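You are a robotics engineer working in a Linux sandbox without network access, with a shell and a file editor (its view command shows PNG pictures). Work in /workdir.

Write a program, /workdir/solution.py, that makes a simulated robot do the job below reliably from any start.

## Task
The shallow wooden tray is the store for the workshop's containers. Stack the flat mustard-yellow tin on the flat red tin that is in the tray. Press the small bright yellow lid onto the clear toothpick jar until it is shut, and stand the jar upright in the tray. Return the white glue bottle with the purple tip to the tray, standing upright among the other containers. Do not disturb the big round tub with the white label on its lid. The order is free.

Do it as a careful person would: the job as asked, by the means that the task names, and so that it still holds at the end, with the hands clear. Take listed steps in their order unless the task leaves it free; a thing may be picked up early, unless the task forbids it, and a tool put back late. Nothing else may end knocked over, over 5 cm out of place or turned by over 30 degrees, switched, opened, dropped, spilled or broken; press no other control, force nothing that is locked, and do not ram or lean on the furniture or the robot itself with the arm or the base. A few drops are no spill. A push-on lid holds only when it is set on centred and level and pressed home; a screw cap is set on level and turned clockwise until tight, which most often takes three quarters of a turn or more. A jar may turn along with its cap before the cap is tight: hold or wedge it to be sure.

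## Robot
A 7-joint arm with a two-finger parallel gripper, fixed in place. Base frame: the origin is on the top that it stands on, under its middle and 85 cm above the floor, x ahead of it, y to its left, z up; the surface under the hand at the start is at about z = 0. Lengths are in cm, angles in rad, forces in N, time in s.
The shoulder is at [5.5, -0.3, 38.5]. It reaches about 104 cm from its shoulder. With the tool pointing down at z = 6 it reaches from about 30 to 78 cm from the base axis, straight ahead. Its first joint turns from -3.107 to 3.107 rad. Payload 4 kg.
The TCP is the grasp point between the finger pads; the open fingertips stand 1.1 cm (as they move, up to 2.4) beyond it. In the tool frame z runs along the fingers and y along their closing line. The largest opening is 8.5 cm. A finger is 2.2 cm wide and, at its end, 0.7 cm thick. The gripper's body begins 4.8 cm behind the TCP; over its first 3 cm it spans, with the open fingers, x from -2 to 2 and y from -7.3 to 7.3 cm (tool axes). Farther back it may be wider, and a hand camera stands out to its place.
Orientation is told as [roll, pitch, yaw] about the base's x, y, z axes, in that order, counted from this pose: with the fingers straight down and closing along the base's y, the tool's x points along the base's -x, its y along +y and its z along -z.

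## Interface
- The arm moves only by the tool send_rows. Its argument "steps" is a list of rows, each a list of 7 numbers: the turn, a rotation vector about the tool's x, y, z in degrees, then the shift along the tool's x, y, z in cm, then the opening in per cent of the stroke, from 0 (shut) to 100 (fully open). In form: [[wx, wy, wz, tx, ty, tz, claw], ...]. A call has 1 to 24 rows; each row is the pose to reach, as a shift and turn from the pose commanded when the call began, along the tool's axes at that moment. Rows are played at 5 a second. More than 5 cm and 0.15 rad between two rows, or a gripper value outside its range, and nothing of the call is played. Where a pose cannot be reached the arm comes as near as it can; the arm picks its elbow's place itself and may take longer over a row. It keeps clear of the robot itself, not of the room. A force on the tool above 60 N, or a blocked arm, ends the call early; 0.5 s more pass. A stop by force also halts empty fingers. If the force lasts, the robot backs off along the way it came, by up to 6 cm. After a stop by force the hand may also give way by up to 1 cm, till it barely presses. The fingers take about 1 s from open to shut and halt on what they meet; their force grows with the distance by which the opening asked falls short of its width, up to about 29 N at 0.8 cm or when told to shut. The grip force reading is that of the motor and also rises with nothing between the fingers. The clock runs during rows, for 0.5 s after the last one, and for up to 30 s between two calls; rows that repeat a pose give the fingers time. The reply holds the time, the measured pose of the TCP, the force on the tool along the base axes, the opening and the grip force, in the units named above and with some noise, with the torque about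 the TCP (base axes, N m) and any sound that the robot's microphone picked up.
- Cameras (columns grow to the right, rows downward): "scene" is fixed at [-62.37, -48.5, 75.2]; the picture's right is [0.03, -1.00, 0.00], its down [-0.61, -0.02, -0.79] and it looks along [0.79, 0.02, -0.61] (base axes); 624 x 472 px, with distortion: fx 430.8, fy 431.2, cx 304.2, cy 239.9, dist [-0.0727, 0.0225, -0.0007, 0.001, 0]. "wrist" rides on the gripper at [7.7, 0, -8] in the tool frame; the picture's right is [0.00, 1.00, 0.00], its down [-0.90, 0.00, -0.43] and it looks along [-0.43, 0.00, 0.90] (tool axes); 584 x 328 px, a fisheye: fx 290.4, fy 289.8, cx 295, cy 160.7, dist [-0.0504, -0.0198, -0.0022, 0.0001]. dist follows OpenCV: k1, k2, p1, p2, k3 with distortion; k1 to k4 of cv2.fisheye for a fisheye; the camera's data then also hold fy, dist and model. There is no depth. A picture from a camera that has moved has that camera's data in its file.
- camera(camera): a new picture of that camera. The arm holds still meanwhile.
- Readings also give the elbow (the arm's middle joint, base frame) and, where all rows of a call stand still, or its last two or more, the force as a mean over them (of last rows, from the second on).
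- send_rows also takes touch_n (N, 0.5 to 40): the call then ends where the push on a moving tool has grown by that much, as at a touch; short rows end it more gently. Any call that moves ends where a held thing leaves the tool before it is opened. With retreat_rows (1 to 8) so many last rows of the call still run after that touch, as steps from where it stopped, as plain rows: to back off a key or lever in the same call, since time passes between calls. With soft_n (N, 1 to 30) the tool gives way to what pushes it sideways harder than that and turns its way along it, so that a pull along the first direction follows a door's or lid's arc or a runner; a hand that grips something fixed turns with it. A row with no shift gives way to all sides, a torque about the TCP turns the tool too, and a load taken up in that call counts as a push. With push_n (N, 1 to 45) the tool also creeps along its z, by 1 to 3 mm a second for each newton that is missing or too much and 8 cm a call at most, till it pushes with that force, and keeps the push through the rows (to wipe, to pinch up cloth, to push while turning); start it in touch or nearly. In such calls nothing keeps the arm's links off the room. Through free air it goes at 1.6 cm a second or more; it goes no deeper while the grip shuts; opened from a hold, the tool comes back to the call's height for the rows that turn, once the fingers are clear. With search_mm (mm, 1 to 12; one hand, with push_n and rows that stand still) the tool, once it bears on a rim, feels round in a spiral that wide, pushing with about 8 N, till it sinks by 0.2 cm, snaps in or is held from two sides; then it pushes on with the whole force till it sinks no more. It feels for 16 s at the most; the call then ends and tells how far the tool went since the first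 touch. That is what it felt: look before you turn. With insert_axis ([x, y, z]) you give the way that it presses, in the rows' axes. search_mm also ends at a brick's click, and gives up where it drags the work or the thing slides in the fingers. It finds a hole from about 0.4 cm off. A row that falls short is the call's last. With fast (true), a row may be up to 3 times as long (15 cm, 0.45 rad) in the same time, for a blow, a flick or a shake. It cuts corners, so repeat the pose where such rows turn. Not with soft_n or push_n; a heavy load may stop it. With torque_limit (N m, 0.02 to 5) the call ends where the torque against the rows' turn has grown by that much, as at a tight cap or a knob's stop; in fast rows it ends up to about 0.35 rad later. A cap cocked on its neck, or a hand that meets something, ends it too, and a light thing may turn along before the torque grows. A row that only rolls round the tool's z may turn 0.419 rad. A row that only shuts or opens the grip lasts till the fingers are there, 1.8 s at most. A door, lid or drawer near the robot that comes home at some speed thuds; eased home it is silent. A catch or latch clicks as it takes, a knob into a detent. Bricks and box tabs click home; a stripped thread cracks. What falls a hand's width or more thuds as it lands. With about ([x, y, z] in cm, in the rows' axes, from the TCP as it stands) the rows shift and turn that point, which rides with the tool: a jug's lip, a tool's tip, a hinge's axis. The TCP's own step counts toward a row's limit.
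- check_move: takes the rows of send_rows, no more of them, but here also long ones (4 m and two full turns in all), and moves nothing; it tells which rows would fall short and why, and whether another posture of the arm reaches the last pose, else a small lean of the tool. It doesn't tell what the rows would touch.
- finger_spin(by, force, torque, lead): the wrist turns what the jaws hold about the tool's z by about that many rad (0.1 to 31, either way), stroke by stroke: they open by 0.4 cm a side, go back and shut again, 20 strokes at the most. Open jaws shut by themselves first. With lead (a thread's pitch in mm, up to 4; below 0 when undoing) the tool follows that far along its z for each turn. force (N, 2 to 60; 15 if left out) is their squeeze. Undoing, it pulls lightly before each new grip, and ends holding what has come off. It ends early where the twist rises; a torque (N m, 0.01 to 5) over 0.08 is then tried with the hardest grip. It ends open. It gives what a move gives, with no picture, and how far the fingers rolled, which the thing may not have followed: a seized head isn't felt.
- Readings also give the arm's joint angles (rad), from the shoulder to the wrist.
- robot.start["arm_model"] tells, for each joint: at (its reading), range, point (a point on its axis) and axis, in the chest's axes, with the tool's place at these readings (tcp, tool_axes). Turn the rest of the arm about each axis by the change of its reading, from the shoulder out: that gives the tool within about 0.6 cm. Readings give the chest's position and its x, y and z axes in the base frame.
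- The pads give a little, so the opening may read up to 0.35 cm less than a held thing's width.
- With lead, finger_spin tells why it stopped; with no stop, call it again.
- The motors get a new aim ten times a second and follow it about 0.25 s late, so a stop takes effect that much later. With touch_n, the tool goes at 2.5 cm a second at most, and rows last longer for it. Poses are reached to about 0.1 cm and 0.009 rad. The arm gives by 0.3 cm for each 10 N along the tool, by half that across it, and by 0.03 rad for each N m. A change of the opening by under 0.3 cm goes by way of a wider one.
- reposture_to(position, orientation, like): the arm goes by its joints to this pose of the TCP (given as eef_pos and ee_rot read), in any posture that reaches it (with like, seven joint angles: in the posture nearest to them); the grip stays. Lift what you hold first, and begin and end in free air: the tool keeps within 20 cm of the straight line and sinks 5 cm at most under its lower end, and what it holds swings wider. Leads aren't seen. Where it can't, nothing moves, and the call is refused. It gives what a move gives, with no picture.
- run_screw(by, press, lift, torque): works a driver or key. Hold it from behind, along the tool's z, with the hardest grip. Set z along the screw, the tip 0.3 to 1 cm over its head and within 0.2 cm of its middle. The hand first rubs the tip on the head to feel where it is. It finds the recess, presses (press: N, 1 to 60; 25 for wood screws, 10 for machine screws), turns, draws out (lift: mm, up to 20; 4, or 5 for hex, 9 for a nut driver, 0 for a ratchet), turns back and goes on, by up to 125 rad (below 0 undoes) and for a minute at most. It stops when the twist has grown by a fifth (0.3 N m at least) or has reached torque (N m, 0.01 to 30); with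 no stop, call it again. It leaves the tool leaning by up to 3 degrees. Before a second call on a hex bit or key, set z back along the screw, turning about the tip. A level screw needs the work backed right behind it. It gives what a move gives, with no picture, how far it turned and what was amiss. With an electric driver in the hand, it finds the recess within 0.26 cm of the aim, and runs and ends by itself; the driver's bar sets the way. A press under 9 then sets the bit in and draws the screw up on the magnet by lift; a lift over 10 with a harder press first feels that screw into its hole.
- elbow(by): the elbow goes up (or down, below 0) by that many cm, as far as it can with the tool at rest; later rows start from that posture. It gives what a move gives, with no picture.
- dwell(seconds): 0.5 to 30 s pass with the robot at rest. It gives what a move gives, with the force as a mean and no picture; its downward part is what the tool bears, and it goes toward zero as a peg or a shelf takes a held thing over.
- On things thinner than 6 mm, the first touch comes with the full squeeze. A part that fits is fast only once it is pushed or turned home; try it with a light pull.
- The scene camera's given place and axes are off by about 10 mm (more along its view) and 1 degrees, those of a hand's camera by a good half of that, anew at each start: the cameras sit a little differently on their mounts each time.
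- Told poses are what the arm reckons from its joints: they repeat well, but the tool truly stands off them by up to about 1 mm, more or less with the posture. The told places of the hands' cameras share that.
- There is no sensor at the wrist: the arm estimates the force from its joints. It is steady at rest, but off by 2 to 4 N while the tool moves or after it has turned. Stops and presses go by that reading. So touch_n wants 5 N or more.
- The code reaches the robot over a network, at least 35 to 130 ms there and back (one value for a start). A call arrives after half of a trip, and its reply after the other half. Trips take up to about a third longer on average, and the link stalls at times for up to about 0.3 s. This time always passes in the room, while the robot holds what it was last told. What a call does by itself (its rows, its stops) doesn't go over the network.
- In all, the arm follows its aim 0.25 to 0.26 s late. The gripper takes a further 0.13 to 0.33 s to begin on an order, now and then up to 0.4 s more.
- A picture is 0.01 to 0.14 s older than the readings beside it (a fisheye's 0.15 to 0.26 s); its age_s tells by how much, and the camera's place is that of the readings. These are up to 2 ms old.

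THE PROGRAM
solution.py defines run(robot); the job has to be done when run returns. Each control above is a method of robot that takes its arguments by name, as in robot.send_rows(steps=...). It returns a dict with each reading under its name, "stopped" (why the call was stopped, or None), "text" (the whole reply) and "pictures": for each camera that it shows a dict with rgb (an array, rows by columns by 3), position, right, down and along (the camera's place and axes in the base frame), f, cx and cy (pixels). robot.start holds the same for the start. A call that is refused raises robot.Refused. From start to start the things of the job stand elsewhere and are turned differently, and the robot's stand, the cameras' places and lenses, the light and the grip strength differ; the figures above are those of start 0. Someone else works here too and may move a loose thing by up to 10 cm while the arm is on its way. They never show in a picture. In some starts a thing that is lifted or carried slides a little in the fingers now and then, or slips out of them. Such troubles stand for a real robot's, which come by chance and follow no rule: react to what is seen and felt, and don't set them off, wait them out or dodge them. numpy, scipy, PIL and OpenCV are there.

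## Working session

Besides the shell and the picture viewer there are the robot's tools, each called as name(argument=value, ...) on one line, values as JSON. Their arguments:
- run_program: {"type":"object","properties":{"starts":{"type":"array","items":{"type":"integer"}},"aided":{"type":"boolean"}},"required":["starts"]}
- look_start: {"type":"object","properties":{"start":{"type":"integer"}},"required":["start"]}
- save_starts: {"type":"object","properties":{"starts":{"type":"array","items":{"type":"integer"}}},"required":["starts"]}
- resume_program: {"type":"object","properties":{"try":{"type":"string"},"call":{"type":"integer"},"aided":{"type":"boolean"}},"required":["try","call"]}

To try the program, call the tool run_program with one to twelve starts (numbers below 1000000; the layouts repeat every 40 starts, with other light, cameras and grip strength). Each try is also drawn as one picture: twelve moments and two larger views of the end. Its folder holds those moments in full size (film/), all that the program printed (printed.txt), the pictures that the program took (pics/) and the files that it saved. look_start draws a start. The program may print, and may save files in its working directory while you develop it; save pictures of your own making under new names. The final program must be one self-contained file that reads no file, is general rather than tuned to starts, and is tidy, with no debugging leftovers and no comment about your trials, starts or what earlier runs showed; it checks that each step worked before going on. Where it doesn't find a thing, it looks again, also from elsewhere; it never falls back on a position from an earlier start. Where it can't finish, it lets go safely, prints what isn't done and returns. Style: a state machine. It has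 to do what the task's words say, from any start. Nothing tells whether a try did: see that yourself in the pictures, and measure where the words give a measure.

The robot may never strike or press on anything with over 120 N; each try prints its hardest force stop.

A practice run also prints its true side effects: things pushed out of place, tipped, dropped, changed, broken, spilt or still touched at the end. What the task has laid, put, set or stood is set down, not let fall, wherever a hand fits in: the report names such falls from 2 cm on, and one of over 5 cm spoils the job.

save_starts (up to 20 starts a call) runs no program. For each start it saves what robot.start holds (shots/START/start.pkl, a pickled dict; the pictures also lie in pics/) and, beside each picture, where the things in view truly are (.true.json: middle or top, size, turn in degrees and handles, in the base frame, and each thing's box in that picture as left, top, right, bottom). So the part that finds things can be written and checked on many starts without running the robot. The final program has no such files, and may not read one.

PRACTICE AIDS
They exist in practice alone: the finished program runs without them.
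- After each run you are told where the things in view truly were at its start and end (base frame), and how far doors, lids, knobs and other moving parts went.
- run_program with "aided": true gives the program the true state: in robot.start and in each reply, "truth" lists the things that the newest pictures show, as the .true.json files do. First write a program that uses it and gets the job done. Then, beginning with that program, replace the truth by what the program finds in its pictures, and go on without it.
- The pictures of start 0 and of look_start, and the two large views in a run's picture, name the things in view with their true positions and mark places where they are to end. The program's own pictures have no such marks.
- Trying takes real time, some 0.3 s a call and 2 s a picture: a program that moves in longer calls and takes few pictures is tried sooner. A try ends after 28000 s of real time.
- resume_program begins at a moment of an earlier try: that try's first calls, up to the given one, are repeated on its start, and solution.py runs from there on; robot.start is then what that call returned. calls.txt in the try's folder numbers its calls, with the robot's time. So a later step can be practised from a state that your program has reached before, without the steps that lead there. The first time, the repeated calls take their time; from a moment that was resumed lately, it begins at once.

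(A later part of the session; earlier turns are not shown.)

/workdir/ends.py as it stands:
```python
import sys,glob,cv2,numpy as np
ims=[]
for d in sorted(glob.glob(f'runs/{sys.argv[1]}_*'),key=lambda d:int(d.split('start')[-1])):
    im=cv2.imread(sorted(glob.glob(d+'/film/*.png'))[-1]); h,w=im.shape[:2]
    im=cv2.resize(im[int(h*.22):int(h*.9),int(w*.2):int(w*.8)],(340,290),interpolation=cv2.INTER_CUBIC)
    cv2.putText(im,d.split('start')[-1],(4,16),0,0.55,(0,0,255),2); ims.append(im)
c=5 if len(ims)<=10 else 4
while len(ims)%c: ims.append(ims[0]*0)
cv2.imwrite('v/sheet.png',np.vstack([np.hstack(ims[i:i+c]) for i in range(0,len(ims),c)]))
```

View /workdir/v/sheet.png

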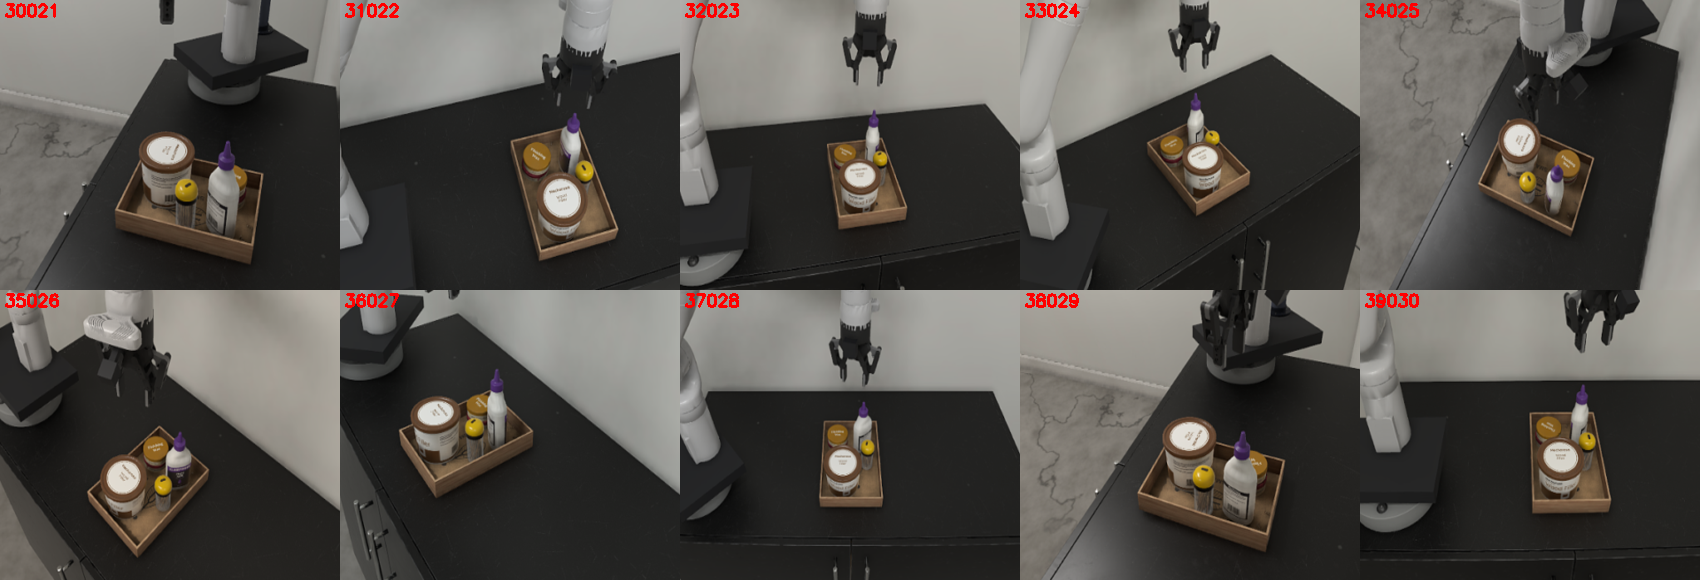

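run_program(starts=[40031,41032,42033,43034,44035,45036,46037,47038,48039,49040])

```text
start 40031: the program ran to its end; ended at 230 s after 133 calls; force stops 0; side effects: none; picture: runs/032_start40031/film.png
truly, at the start (base frame, cm): wax tin middle [5.0, -28.0, 1.2], turned -90.0 degrees; stain tin middle [19.0, -45.5, 1.6], turned -90.0 degrees; toothpick jar middle [21.0, -28.0, 3.5], turned -90.0 degrees; parts tray top [12.0, -50.0, 0.4], turned -90.0 degrees; glue bottle middle [-0.5, -66.1, 8.8], turned 161.0 degrees; wood filler tub middle [5.5, -47.5, 4.8], turned -90.0 degrees; lid middle [5.5, -47.5, 9.2], turned -90.0 degrees; wax tin lid middle [5.0, -28.0, 2.2], turned -90.0 degrees; parts tray middle [12.0, -50.0, 2.0], turned -90.0 degrees; stain tin lid middle [19.0, -45.5, 2.5], turned -90.0 degrees
truly, at the end (base frame, cm): wax tin middle [19.0, -45.4, 4.2], turned -32.0 degrees; stain tin middle [19.0, -45.5, 1.6], turned -90.0 degrees; toothpick jar middle [11.4, -55.1, 3.9], turned -16.0 degrees; parts tray top [12.0, -50.0, 0.4], turned -90.0 degrees; glue bottle middle [18.6, -53.7, 9.1], turned -151.0 degrees; wood filler tub middle [5.5, -47.5, 4.8], turned -90.0 degrees; lid middle [5.5, -47.5, 9.2], turned -90.0 degrees; toothpick jar lid middle [11.4, -55.1, 7.9], turned -6.0 degrees; wax tin lid middle [19.0, -45.4, 5.1], turned -32.0 degrees; parts tray middle [12.0, -50.0, 2.0], turned -90.0 degrees; stain tin lid middle [19.0, -45.5, 2.5], turned -90.0 degrees
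truly, parts that move: left low cupboard door turns from 0 (shut) to 108 (open) degrees: 0 at the start, 0 to 0 on the way, 0 at the end

start 41032: the program ran to its end; ended at 280 s after 173 calls; force stops 0; side effects: none; picture: runs/032_start41032/film.png
truly, at the start (base frame, cm): wax tin middle [19.8, -19.8, 1.2], turned -45.0 degrees; stain tin middle [42.1, -22.3, 1.6], turned -45.0 degrees; toothpick jar middle [31.1, -8.5, 3.5], turned -45.0 degrees; parts tray top [40.3, -30.4, 0.4], turned -45.0 degrees; glue bottle middle [56.0, -62.6, 8.8], turned -56.0 degrees; wood filler tub middle [34.0, -33.2, 4.8], turned -45.0 degrees; lid middle [34.0, -33.2, 9.2], turned -45.0 degrees; wax tin lid middle [19.8, -19.8, 2.2], turned -45.0 degrees; parts tray middle [40.3, -30.4, 2.0], turned -45.0 degrees; stain tin lid middle [42.1, -22.3, 2.5], turned -45.0 degrees
truly, at the end (base frame, cm): wax tin middle [42.1, -22.3, 4.2], turned -41.0 degrees; stain tin middle [42.1, -22.3, 1.6], turned -45.0 degrees; toothpick jar middle [43.9, -34.3, 3.9], turned 12.0 degrees; parts tray top [40.3, -30.4, 0.4], turned -45.0 degrees; glue bottle middle [47.8, -28.6, 9.1], turned 17.0 degrees; wood filler tub middle [34.0, -33.2, 4.8], turned -45.0 degrees; toothpick jar lid middle [43.9, -34.3, 7.9], turned 40.0 degrees; lid middle [34.0, -33.2, 9.2], turned -45.0 degrees; wax tin lid middle [42.1, -22.3, 5.1], turned -41.0 degrees; stain tin lid middle [42.1, -22.3, 2.5], turned -45.0 degrees; parts tray middle [40.3, -30.4, 2.0], turned -45.0 degrees
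truly, parts that move: left low cupboard door turns from 0 (shut) to 108 (open) degrees: 0 at the start, 0 to 0 on the way, 0 at the end
The bottle has slid by 1.6 cm in the fingers.
carry: the bottle needs a fresh grip
The bottle has slid by 2.1 cm in the fingers.
carry: the bottle needs a fresh grip

start 42033: the program ran to its end; ended at 372 s after 233 calls; force stops 0; side effects: none; picture: runs/032_start42033/film.png
truly, at the start (base frame, cm): wax tin middle [19.8, -19.8, 1.2], turned -45.0 degrees; stain tin middle [42.1, -22.3, 1.6], turned -45.0 degrees; toothpick jar middle [31.1, -8.5, 3.5], turned -45.0 degrees; parts tray top [40.3, -30.4, 0.4], turned -45.0 degrees; glue bottle middle [48.2, -66.5, 8.8], turned 130.0 degrees; wood filler tub middle [34.0, -33.2, 4.8], turned -45.0 degrees; lid middle [34.0, -33.2, 9.2], turned -45.0 degrees; wax tin lid middle [19.8, -19.8, 2.2], turned -45.0 degrees; parts tray middle [40.3, -30.4, 2.0], turned -45.0 degrees
truly, at the end (base frame, cm): wax tin middle [42.3, -22.2, 4.2], turned 19.0 degrees; stain tin middle [42.1, -22.3, 1.6], turned -45.0 degrees; toothpick jar middle [43.7, -34.2, 3.9], turned -41.0 degrees; glue bottle middle [47.7, -28.7, 9.1], turned 155.0 degrees; wood filler tub middle [34.0, -33.2, 4.8], turned -45.0 degrees; lid middle [34.0, -33.2, 9.2], turned -45.0 degrees; toothpick jar lid middle [43.7, -34.2, 7.9], turned 87.0 degrees; wax tin lid middle [42.3, -22.2, 5.1], turned 19.0 degrees; parts tray middle [40.3, -30.4, 2.0], turned -45.0 degrees; stain tin lid middle [42.1, -22.3, 2.5], turned -45.0 degrees
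truly, parts that move: left low cupboard door turns from 0 (shut) to 108 (open) degrees: 0 at the start, 0 to 0 on the way, 0 at the end
carry: stopped in row 1: the held thing left the tool; the commanded pose is now the measured one
The lid has slid by 0.3 cm in the fingers.
carry: the lid needs a fresh grip
The bottle has slid by 2.0 cm in the fingers.
carry: the bottle needs a fresh grip
The bottle has slid by 2.2 cm in the fingers.
carry: the bottle needs a fresh grip

start 43034: the program ran to its end; ended at 344 s after 217 calls; force stops 0; side effects: none; picture: runs/032_start43034/film.png
truly, at the start (base frame, cm): wax tin middle [19.8, -19.8, 1.2], turned -45.0 degrees; stain tin middle [42.1, -22.3, 1.6], turned -45.0 degrees; toothpick jar middle [31.1, -8.5, 3.5], turned -45.0 degrees; parts tray top [40.3, -30.4, 0.4], turned -45.0 degrees; glue bottle middle [44.3, -57.8, 8.8], turned 161.0 degrees; wood filler tub middle [33.9, -33.2, 4.8], turned -45.0 degrees; lid middle [33.9, -33.2, 9.2], turned -45.0 degrees; stain tin lid middle [42.1, -22.3, 2.5], turned -45.0 degrees; toothpick jar lid middle [63.6, -39.6, 1.4], turned -45.0 degrees; parts tray middle [40.3, -30.4, 2.0], turned -45.0 degrees; toothpick middle [32.5, -9.0, 3.6], turned -122.0 degrees; toothpick middle [32.2, -9.3, 3.6], turned -138.0 degrees; toothpick middle [31.9, -9.7, 3.5], turned 97.0 degrees; toothpick middle [31.9, -9.4, 3.6], turned -154.0 degrees; toothpick middle [32.1, -9.0, 3.5], turned -29.0 degrees; toothpick middle [32.5, -8.4, 3.6], turned 3.0 degrees
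truly, at the end (base frame, cm): wax tin middle [42.2, -22.3, 4.2], turned -40.0 degrees; stain tin middle [42.1, -22.3, 1.6], turned -45.0 degrees; toothpick jar middle [43.5, -34.6, 3.9], turned -39.0 degrees; parts tray top [40.3, -30.4, 0.4], turned -45.0 degrees; glue bottle middle [47.8, -28.5, 9.1], turned -72.0 degrees; wood filler tub middle [33.9, -33.2, 4.8], turned -45.0 degrees; toothpick jar lid middle [43.5, -34.6, 7.9], turned -23.0 degrees; lid middle [33.9, -33.2, 9.2], turned -45.0 degrees; wax tin lid middle [42.2, -22.3, 5.1], turned -40.0 degrees; stain tin lid middle [42.1, -22.3, 2.5], turned -45.0 degrees; parts tray middle [40.3, -30.4, 2.0], turned -45.0 degrees
truly, parts that move: left low cupboard door turns from 0 (shut) to 108 (open) degrees: 0 at the start, 0 to 0 on the way, 0 at the end
press: the lid met no jar
The lid has slid by 0.6 cm in the fingers.
carry: stopped in row 1: the held thing left the tool; the commanded pose is now the measured one
The bottle has slid by 2.3 cm in the fingers.
carry: the bottle needs a fresh grip

start 44035: the program ran to its end; ended at 224 s after 133 calls; force stops 0; side effects: none; picture: runs/032_start44035/film.png
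truly, at the start (base frame, cm): wax tin middle [0.0, -28.0, 1.2], turned -90.0 degrees; stain tin middle [14.0, -45.5, 1.6], turned -90.0 degrees; toothpick jar middle [16.0, -28.0, 3.5], turned -90.0 degrees; parts tray top [7.0, -50.0, 0.4], turned -90.0 degrees; glue bottle middle [4.3, -72.5, 8.8], turned -166.0 degrees; wood filler tub middle [0.5, -47.5, 4.8], turned -90.0 degrees; lid middle [0.5, -47.5, 9.2], turned -90.0 degrees; stain tin lid middle [14.0, -45.5, 2.5], turned -90.0 degrees; parts tray middle [7.0, -50.0, 2.0], turned -90.0 degrees; wax tin lid middle [0.0, -28.0, 2.2], turned -90.0 degrees; toothpick jar lid middle [17.0, -73.0, 1.4], turned -90.0 degrees
truly, at the end (base frame, cm): wax tin middle [13.9, -45.4, 4.2], turned -27.0 degrees; stain tin middle [14.0, -45.5, 1.6], turned -90.0 degrees; toothpick jar middle [6.8, -54.9, 3.9], turned -7.0 degrees; parts tray top [7.0, -50.0, 0.4], turned -90.0 degrees; glue bottle middle [13.7, -54.0, 9.1], turned -157.0 degrees; wood filler tub middle [0.5, -47.5, 4.8], turned -90.0 degrees; toothpick jar lid middle [6.8, -54.9, 7.9], turned -2.0 degrees; lid middle [0.5, -47.5, 9.2], turned -90.0 degrees; wax tin lid middle [13.9, -45.4, 5.1], turned -27.0 degrees; stain tin lid middle [14.0, -45.5, 2.5], turned -90.0 degrees; parts tray middle [7.0, -50.0, 2.0], turned -90.0 degrees
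truly, parts that move: left low cupboard door turns from 0 (shut) to 108 (open) degrees: 0 at the start, 0 to 0 on the way, 0 at the end

start 45036: the program ran to its end; ended at 223 s after 132 calls; force stops 0; side effects: none; picture: runs/032_start45036/film.png
truly, at the start (base frame, cm): wax tin middle [0.0, -28.0, 1.2], turned -90.0 degrees; stain tin middle [14.0, -45.5, 1.6], turned -90.0 degrees; toothpick jar middle [16.0, -28.0, 3.5], turned -90.0 degrees; parts tray top [7.0, -50.0, 0.4], turned -90.0 degrees; glue bottle middle [12.3, -80.4, 8.8], turned -159.0 degrees; wood filler tub middle [0.5, -47.5, 4.8], turned -90.0 degrees; toothpick middle [15.7, -29.4, 3.5], turned 52.0 degrees; stain tin lid middle [14.0, -45.5, 2.5], turned -90.0 degrees; lid middle [0.5, -47.5, 9.2], turned -90.0 degrees; parts tray middle [7.0, -50.0, 2.0], turned -90.0 degrees; wax tin lid middle [0.0, -28.0, 2.2], turned -90.0 degrees
truly, at the end (base frame, cm): wax tin middle [13.8, -45.5, 4.2], turned -27.0 degrees; toothpick jar middle [6.6, -55.2, 3.9], turned -20.0 degrees; parts tray top [7.0, -50.0, 0.4], turned -90.0 degrees; glue bottle middle [13.7, -53.9, 9.1], turned -155.0 degrees; wood filler tub middle [0.5, -47.5, 4.8], turned -90.0 degrees; toothpick jar lid middle [6.6, -55.2, 7.9], turned -7.0 degrees; lid middle [0.5, -47.5, 9.2], turned -90.0 degrees; wax tin lid middle [13.8, -45.5, 5.1], turned -27.0 degrees; stain tin lid middle [14.0, -45.5, 2.5], turned -90.0 degrees; parts tray middle [7.0, -50.0, 2.0], turned -90.0 degrees
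truly, parts that move: left low cupboard door turns from 0 (shut) to 108 (open) degrees: 0 at the start, 0 to 0 on the way, 0 at the end

start 46037: the program ran to its end; ended at 221 s after 130 calls; force stops 0; side effects: none; picture: runs/032_start46037/film.png
truly, at the start (base frame, cm): wax tin middle [19.8, -19.8, 1.2], turned -45.0 degrees; stain tin middle [42.1, -22.3, 1.6], turned -45.0 degrees; toothpick jar middle [31.1, -8.5, 3.5], turned -45.0 degrees; parts tray top [40.3, -30.4, 0.4], turned -45.0 degrees; glue bottle middle [49.4, -66.0, 8.8], turned -50.0 degrees; wood filler tub middle [34.0, -33.2, 4.8], turned -45.0 degrees; toothpick middle [32.1, -7.6, 3.5], turned 144.0 degrees; toothpick middle [31.6, -7.6, 3.5], turned -91.0 degrees; toothpick middle [31.5, -9.0, 3.5], turned -45.0 degrees; toothpick middle [29.9, -7.9, 3.6], turned 50.0 degrees; toothpick middle [30.9, -8.7, 3.4], turned 175.0 degrees; toothpick middle [31.4, -9.3, 3.5], turned 49.0 degrees; toothpick middle [31.1, -9.3, 3.6], turned 65.0 degrees; toothpick middle [30.5, -9.0, 3.6], turned -60.0 degrees; toothpick middle [30.8, -9.3, 3.5], turned -77.0 degrees; toothpick middle [30.4, -9.6, 3.5], turned -168.0 degrees
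truly, at the end (base frame, cm): wax tin middle [42.1, -22.2, 4.2], turned -101.0 degrees; stain tin middle [42.1, -22.3, 1.6], turned -45.0 degrees; toothpick jar middle [43.8, -34.5, 3.9], turned 21.0 degrees; parts tray top [40.3, -30.4, 0.4], turned -45.0 degrees; glue bottle middle [47.8, -28.6, 9.1], turned -28.0 degrees; wood filler tub middle [34.0, -33.2, 4.8], turned -45.0 degrees; toothpick jar lid middle [43.8, -34.5, 7.9], turned 37.0 degrees; lid middle [34.0, -33.2, 9.2], turned -45.0 degrees; wax tin lid middle [42.1, -22.2, 5.1], turned -101.0 degrees; stain tin lid middle [42.1, -22.3, 2.5], turned -45.0 degrees; parts tray middle [40.3, -30.4, 2.0], turned -45.0 degrees

start 47038: the program ran to its end; ended at 387 s after 226 calls; force stops 0; side effects: none; picture: runs/032_start47038/film.png
truly, at the start (base frame, cm): wax tin middle [0.0, -28.0, 1.2], turned -90.0 degrees; stain tin middle [14.0, -45.5, 1.6], turned -90.0 degrees; toothpick jar middle [16.0, -28.0, 3.5], turned -90.0 degrees; glue bottle middle [9.7, -98.3, 8.8], turned -129.0 degrees; wood filler tub middle [0.5, -47.5, 4.8], turned -90.0 degrees; lid middle [0.5, -47.5, 9.2], turned -90.0 degrees; parts tray middle [7.0, -50.0, 2.0], turned -90.0 degrees; stain tin lid middle [14.0, -45.5, 2.5], turned -90.0 degrees; wax tin lid middle [0.0, -28.0, 2.2], turned -90.0 degrees; toothpick jar lid middle [17.0, -73.0, 1.4], turned -90.0 degrees
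truly, at the end (base frame, cm): wax tin middle [14.0, -45.7, 4.2], turned -28.0 degrees; stain tin middle [14.0, -45.5, 1.6], turned -90.0 degrees; toothpick jar middle [6.3, -55.2, 3.9], turned -81.0 degrees; parts tray top [7.0, -50.0, 0.4], turned -90.0 degrees; glue bottle middle [13.1, -53.9, 9.1], turned -62.0 degrees; wood filler tub middle [0.5, -47.5, 4.8], turned -90.0 degrees; lid middle [0.5, -47.5, 9.2], turned -90.0 degrees; toothpick jar lid middle [6.3, -55.2, 7.9], turned 47.0 degrees; wax tin lid middle [14.0, -45.7, 5.1], turned -28.0 degrees; stain tin lid middle [14.0, -45.5, 2.5], turned -90.0 degrees; parts tray middle [7.0, -50.0, 2.0], turned -90.0 degrees
truly, parts that move: left low cupboard door turns from 0 (shut) to 108 (open) degrees: 0 at the start, 0 to 0 on the way, 0 at the end
carry: stopped in row 3: the held thing left the tool; the commanded pose is now the measured one
press: the lid does not go home on the jar
The lid has slid by 0.2 cm in the fingers.
The lid has slid by 0.6 cm in the fingers.
The bottle has slid by 1.9 cm in the fingers.
carry: the bottle needs a fresh grip
The bottle has slid by 1.3 cm in the fingers.
The bottle has slid by 0.1 cm in the fingers.

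start 48039: the program ran to its end; ended at 223 s after 133 calls; force stops 0; side effects: none; picture: runs/032_start48039/film.png
truly, at the start (base frame, cm): wax tin middle [5.0, -28.0, 1.2], turned -90.0 degrees; stain tin middle [19.0, -45.5, 1.6], turned -90.0 degrees; toothpick jar middle [21.0, -28.0, 3.5], turned -90.0 degrees; parts tray top [12.0, -50.0, 0.4], turned -90.0 degrees; glue bottle middle [2.7, -64.1, 8.8], turned -159.0 degrees; wood filler tub middle [5.5, -47.5, 4.8], turned -90.0 degrees; lid middle [5.5, -47.5, 9.2], turned -90.0 degrees; stain tin lid middle [19.0, -45.5, 2.5], turned -90.0 degrees; parts tray middle [12.0, -50.0, 2.0], turned -90.0 degrees; wax tin lid middle [5.0, -28.0, 2.2], turned -90.0 degrees; toothpick jar lid middle [22.0, -73.0, 1.4], turned -90.0 degrees
truly, at the end (base frame, cm): wax tin middle [18.9, -45.5, 4.2], turned -32.0 degrees; stain tin middle [19.0, -45.5, 1.6], turned -90.0 degrees; toothpick jar middle [11.2, -55.1, 3.9], turned -83.0 degrees; parts tray top [12.0, -50.0, 0.4], turned -90.0 degrees; glue bottle middle [18.3, -53.9, 9.1], turned -113.0 degrees; wood filler tub middle [5.5, -47.5, 4.8], turned -90.0 degrees; lid middle [5.5, -47.5, 9.2], turned -90.0 degrees; toothpick jar lid middle [11.2, -55.1, 7.9], turned -67.0 degrees; wax tin lid middle [18.9, -45.5, 5.1], turned -32.0 degrees; parts tray middle [12.0, -50.0, 2.0], turned -90.0 degrees; stain tin lid middle [19.0, -45.5, 2.5], turned -90.0 degrees
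truly, parts that move: left low cupboard door turns from 0 (shut) to 108 (open) degrees: 0 at the start, 0 to 0 on the way, 0 at the end

start 49040: the program ran to its end; ended at 222 s after 133 calls; force stops 0; side effects: none; picture: runs/032_start49040/film.png
truly, at the start (base frame, cm): wax tin middle [5.0, -28.0, 1.2], turned -90.0 degrees; stain tin middle [19.0, -45.5, 1.6], turned -90.0 degrees; toothpick jar middle [21.0, -28.0, 3.5], turned -90.0 degrees; parts tray top [12.0, -50.0, 0.4], turned -90.0 degrees; glue bottle middle [11.2, -94.8, 8.8], turned -56.0 degrees; wood filler tub middle [5.5, -47.5, 4.8], turned -90.0 degrees; lid middle [5.5, -47.5, 9.2], turned -90.0 degrees; wax tin lid middle [5.0, -28.0, 2.2], turned -90.0 degrees; parts tray middle [12.0, -50.0, 2.0], turned -90.0 degrees
truly, at the end (base frame, cm): wax tin middle [18.8, -45.5, 4.2], turned -32.0 degrees; stain tin middle [19.0, -45.5, 1.6], turned -90.0 degrees; toothpick jar middle [11.2, -55.1, 3.9], turned -23.0 degrees; parts tray top [12.0, -50.0, 0.4], turned -90.0 degrees; glue bottle middle [18.2, -54.1, 9.1], turned -47.0 degrees; wood filler tub middle [5.5, -47.5, 4.8], turned -90.0 degrees; lid middle [5.5, -47.5, 9.2], turned -90.0 degrees; toothpick jar lid middle [11.2, -55.1, 7.9], turned -6.0 degrees; wax tin lid middle [18.8, -45.5, 5.1], turned -32.0 degrees; parts tray middle [12.0, -50.0, 2.0], turned -90.0 degrees; stain tin lid middle [19.0, -45.5, 2.5], turned -90.0 degrees
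truly, parts that move: left low cupboard door turns from 0 (shut) to 108 (open) degrees: 0 at the start, 0 to 0 on the way, 0 at the end
```

```bash
cd /workdir && python ends.py 032 && for s in 41032 42033 43034 47038; do echo "== $s"; cat runs/032_start$s/printed.txt; done; cmp solution.py final_v2.py && echo same; grep -nE "open\(|truth|pickle|imwrite|np\.load|\.save\(" solution.py
```

```text
== 41032
The bottle has slid by 1.6 cm in the fingers.
carry: the bottle needs a fresh grip
The bottle has slid by 2.1 cm in the fingers.
carry: the bottle needs a fresh grip
== 42033
carry: stopped in row 1: the held thing left the tool; the commanded pose is now the measured one
The lid has slid by 0.3 cm in the fingers.
carry: the lid needs a fresh grip
The bottle has slid by 2.0 cm in the fingers.
carry: the bottle needs a fresh grip
The bottle has slid by 2.2 cm in the fingers.
carry: the bottle needs a fresh grip
== 43034
press: the lid met no jar
The lid has slid by 0.6 cm in the fingers.
carry: stopped in row 1: the held thing left the tool; the commanded pose is now the measured one
The bottle has slid by 2.3 cm in the fingers.
carry: the bottle needs a fresh grip
== 47038
carry: stopped in row 3: the held thing left the tool; the commanded pose is now the measured one
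press: the lid does not go home on the jar
The lid has slid by 0.2 cm in the fingers.
The lid has slid by 0.6 cm in the fingers.
The bottle has slid by 1.9 cm in the fingers.
carry: the bottle needs a fresh grip
The bottle has slid by 1.3 cm in the fingers.
The bottle has slid by 0.1 cm in the fingers.
same
```

View /workdir/v/sheet.png

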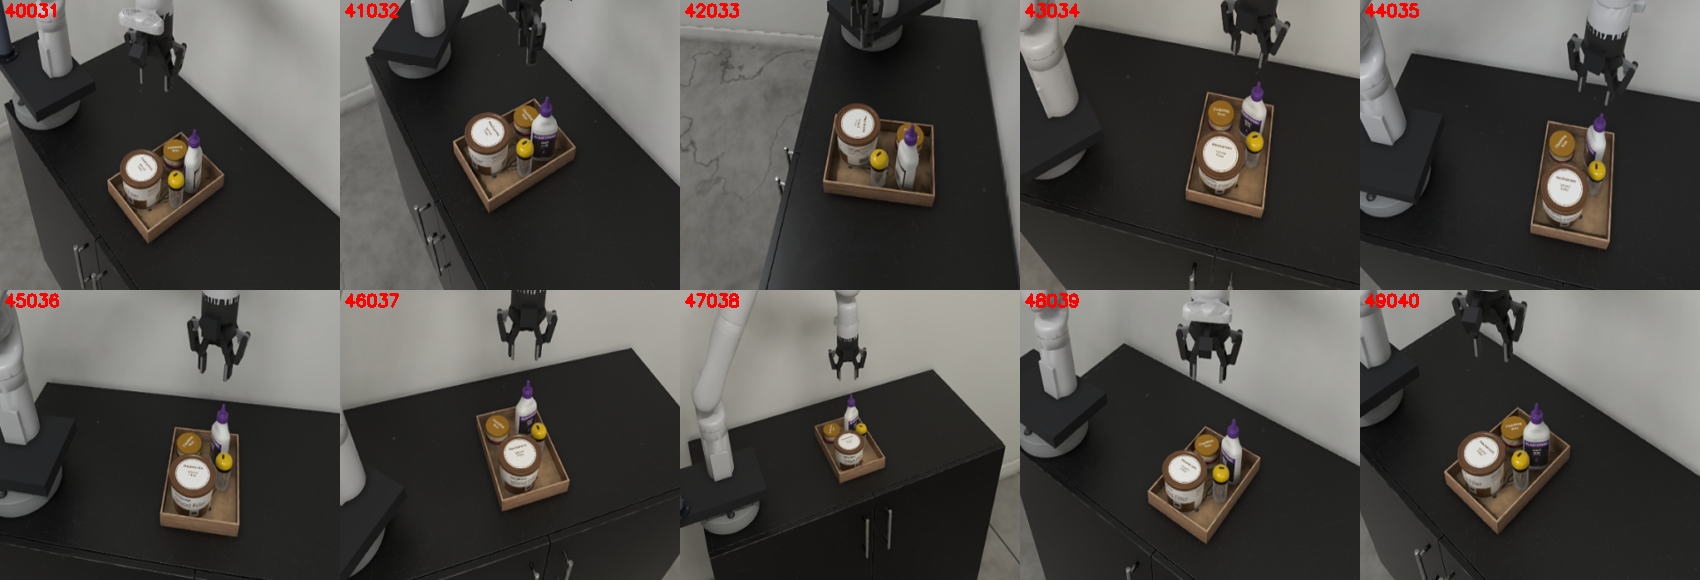

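```bash
cd /workdir && ls runs/032_start43034 && grep -n "met no jar" -B32 -A22 solution.py | sed -n 1,110p; head -c 1200 runs/032_start43034/calls.txt
```

```text
calls.txt
film
film.png
pics
printed.txt
solution.py
1762-        if move.home and not touched:
1763-            raise Setback(f"the {move.kind.name} did not touch down at the expected height")
1764-        self.fallen.discard(move.kind)
1765-        if move.tilt == ROCKING_TILT:
1766-            return State.ROCK
1767-        thing = in_base(self.held, arm.pose)
1768-        self.let_go(thing if move.tilt else thing.stood(at_height(thing.foot, move.spot[2])))
1769-        return State.INSPECT
1770-
1771-    def rock(self):
1772-        """Bear on the tilted thing's low edge and draw the fingers round it, so that it turns upright in the pads."""
1773-        start, thing = self.arm.pose, in_base(self.held, self.arm.pose)
1774-        edge, pinch = min(thing.points, key=lambda point: point[2]), thing.along(self.move.handle.height)
1775-        hinge = (thing.tilt - 0.3) * unit(np.cross(thing.axis, UP))
1776-        poses = []
1777-        for share in np.linspace(0, 1, 12):
1778-            pose = replace(start, lean=start.lean * (1 - share / 4))
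1779-            place = edge + turn(share * hinge) @ (pinch - edge) - 0.25 * UP
1780-            poses.append(pose.shifted(place - pose.to_base(start.to_tool(pinch))))
1781-        self.arm.follow(poses, touch=PRESS_FORCES[-1])
1782-        self.let_go(thing.stood(at_height(place, self.move.spot[2])))
1783-        return State.INSPECT
1784-
1785-    def press(self):
1786-        arm, jar, rim = self.arm, self.things[JAR], self.final
1787-
1788-        def sunk():
1789-            return rim.p[2] - arm.pose.p[2]
1790-
1791-        arm.sounds = ""
1792-        arm.slide(rim.shifted(0.5 * UP), step=0.5)
1793-        if not arm.slide(rim.shifted(-1.3 * UP), step=0.08, touch=TOUCH - 1):
1794:            raise Setback("the lid met no jar")
1795-        if sunk() < LID_ENTRY:
1796-            arm.feel_in()
1797-        for force in PRESS_FORCES:
1798-            if sunk() >= LID_ENTRY and "snap" not in arm.sounds:
1799-                arm.slide(arm.pose.shifted(-1.3 * UP), step=0.1, touch=force)
1800-        if "snap" not in arm.sounds and sunk() < JAR.height - LID_SEAT:
1801-            arm.slide(rim.shifted(HEADROOM * UP), step=0.5)
1802-            raise Setback("the lid does not go home on the jar")
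1803-        foot = at_height(in_base(self.held, arm.pose).foot, jar.foot[2])
1804-        del self.things[JAR], self.things[LID]
1805-        self.subject = SHUT_JAR
1806-        self.let_go(Thing(SHUT_JAR, foot))
1807-        return State.INSPECT
1808-
1809-    def inspect(self):
1810-        kind, world = self.subject, self.world
1811-        if (world.knows(kind) and self.examine(kind, self.things[kind].mark)) or self.search(kind):
1812-            return State.CHOOSE
1813-        print(f"inspect: the {kind.name} is not found")
1814-        if kind is SHUT_JAR and self.search(JAR):
1815-            print("The jar is open.")
1816-            self.things[LID] = replace(self.things.pop(SHUT_JAR), kind=LID)
1 0.0 s camera
2 0.1 s camera
3 2.6 s send_rows
4 7.2 s send_rows
5 7.2 s camera
6 12.2 s send_rows
7 12.3 s camera
8 17.2 s send_rows
9 17.3 s camera
10 21.4 s send_rows
11 21.4 s camera
12 26.4 s send_rows
13 26.5 s camera
14 31.4 s send_rows
15 31.5 s camera
16 34.6 s send_rows
17 38.7 s send_rows
18 38.8 s camera
19 40.8 s send_rows
20 40.8 s camera
21 42.0 s send_rows
22 43.8 s send_rows
23 43.8 s camera
24 45.6 s send_rows
25 46.6 s dwell
26 46.7 s camera
27 48.7 s send_rows
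28 51.6 s send_rows
29 51.6 s camera
30 54.2 s send_rows
31 54.3 s camera
32 56.3 s send_rows
33 59.6 s send_rows
34 61.3 s send_rows
35 62.7 s send_rows
36 64.6 s send_rows
37 64.7 s camera
38 68.9 s send_rows
39 68.9 s camera
40 71.0 s send_rows
41 74.9 s send_rows
42 75.0 s camera
43 76.8 s send_rows
44 76.8 s camera
45 78.7 s send_rows
46 78.7 s camera
47 79.9 s send_rows
48 81.8 s send_rows
49 81.9 s camera
50 83.9 s send_rows
51 84.9 s dwell
52 85.0 s camera
53 86.8 s send_rows
54 90.3 s send_rows
55 90.3 s camera
56 93.8 s send_rows
57 93.8 s camera
58 97.0 s send_rows
59 97.0 s camera
60 99.0 s send_rows
61 101.0 s send_rows
62 106.3 s send_rows
63 109.1 s send_rows
64 109.2 s camera
65 112.6 s se
```

View /workdir/runs/032_start43034/film.png

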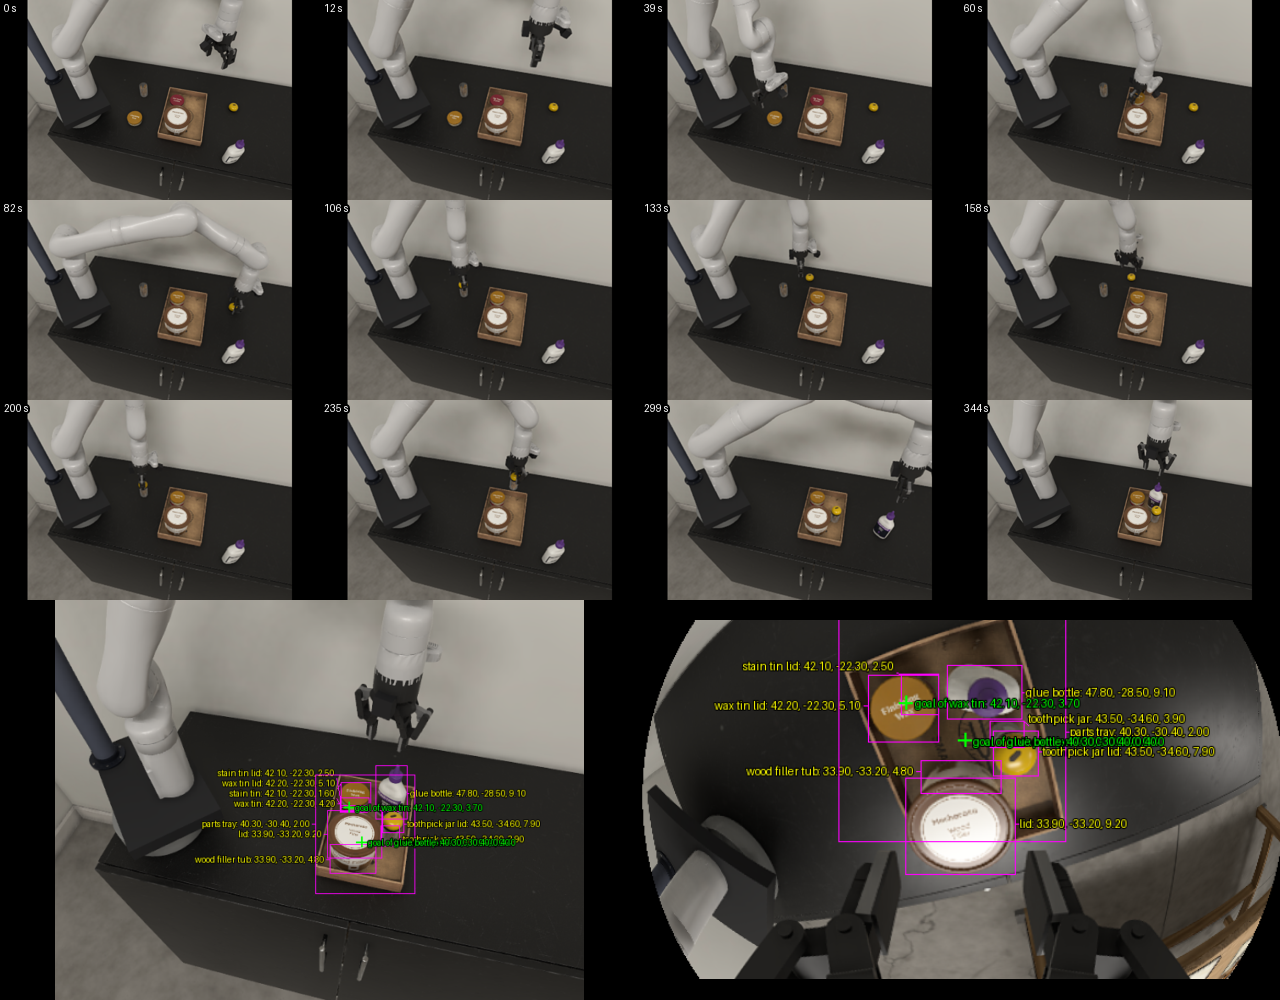

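```bash
cd /workdir && for d in runs/031_start* runs/032_start*; do cmp -s $d/solution.py solution.py || echo "DIFF $d"; printf "%s left=%s slid=%s press=%s notdone=%s\n" $(basename $d) $(grep -c "left the tool" $d/printed.txt) $(grep -c "has slid" $d/printed.txt) $(grep -c "^press" $d/printed.txt) $(grep -ci "not done" $d/printed.txt); done; cat runs/031_start*/printed.txt | sed 's/[0-9.]\+/N/g' | sort | uniq -c
```

```text
031_start30021 left=0 slid=0 press=0 notdone=0
031_start31022 left=3 slid=0 press=0 notdone=0
031_start32023 left=0 slid=0 press=0 notdone=0
031_start33024 left=0 slid=0 press=0 notdone=0
031_start34025 left=0 slid=0 press=0 notdone=0
031_start35026 left=0 slid=0 press=0 notdone=0
031_start36027 left=1 slid=0 press=0 notdone=0
031_start37028 left=1 slid=0 press=0 notdone=0
031_start38029 left=1 slid=0 press=0 notdone=0
031_start39030 left=1 slid=4 press=0 notdone=0
032_start40031 left=0 slid=0 press=0 notdone=0
032_start41032 left=0 slid=2 press=0 notdone=0
032_start42033 left=1 slid=3 press=0 notdone=0
032_start43034 left=1 slid=2 press=1 notdone=0
032_start44035 left=0 slid=0 press=0 notdone=0
032_start45036 left=0 slid=0 press=0 notdone=0
032_start46037 left=0 slid=0 press=0 notdone=0
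032_start47038 left=1 slid=5 press=1 notdone=0
032_start48039 left=0 slid=0 press=0 notdone=0
032_start49040 left=0 slid=0 press=0 notdone=0
      1 The bottle stands N cm from where it wasN
      2 The lid has slid by N cm in the fingersN
      2 The mustard tin has slid by N cm in the fingersN
      7 carry: stopped in row N: the held thing left the tool; the commanded pose is now the measured one
      2 carry: the lid needs a fresh grip
```

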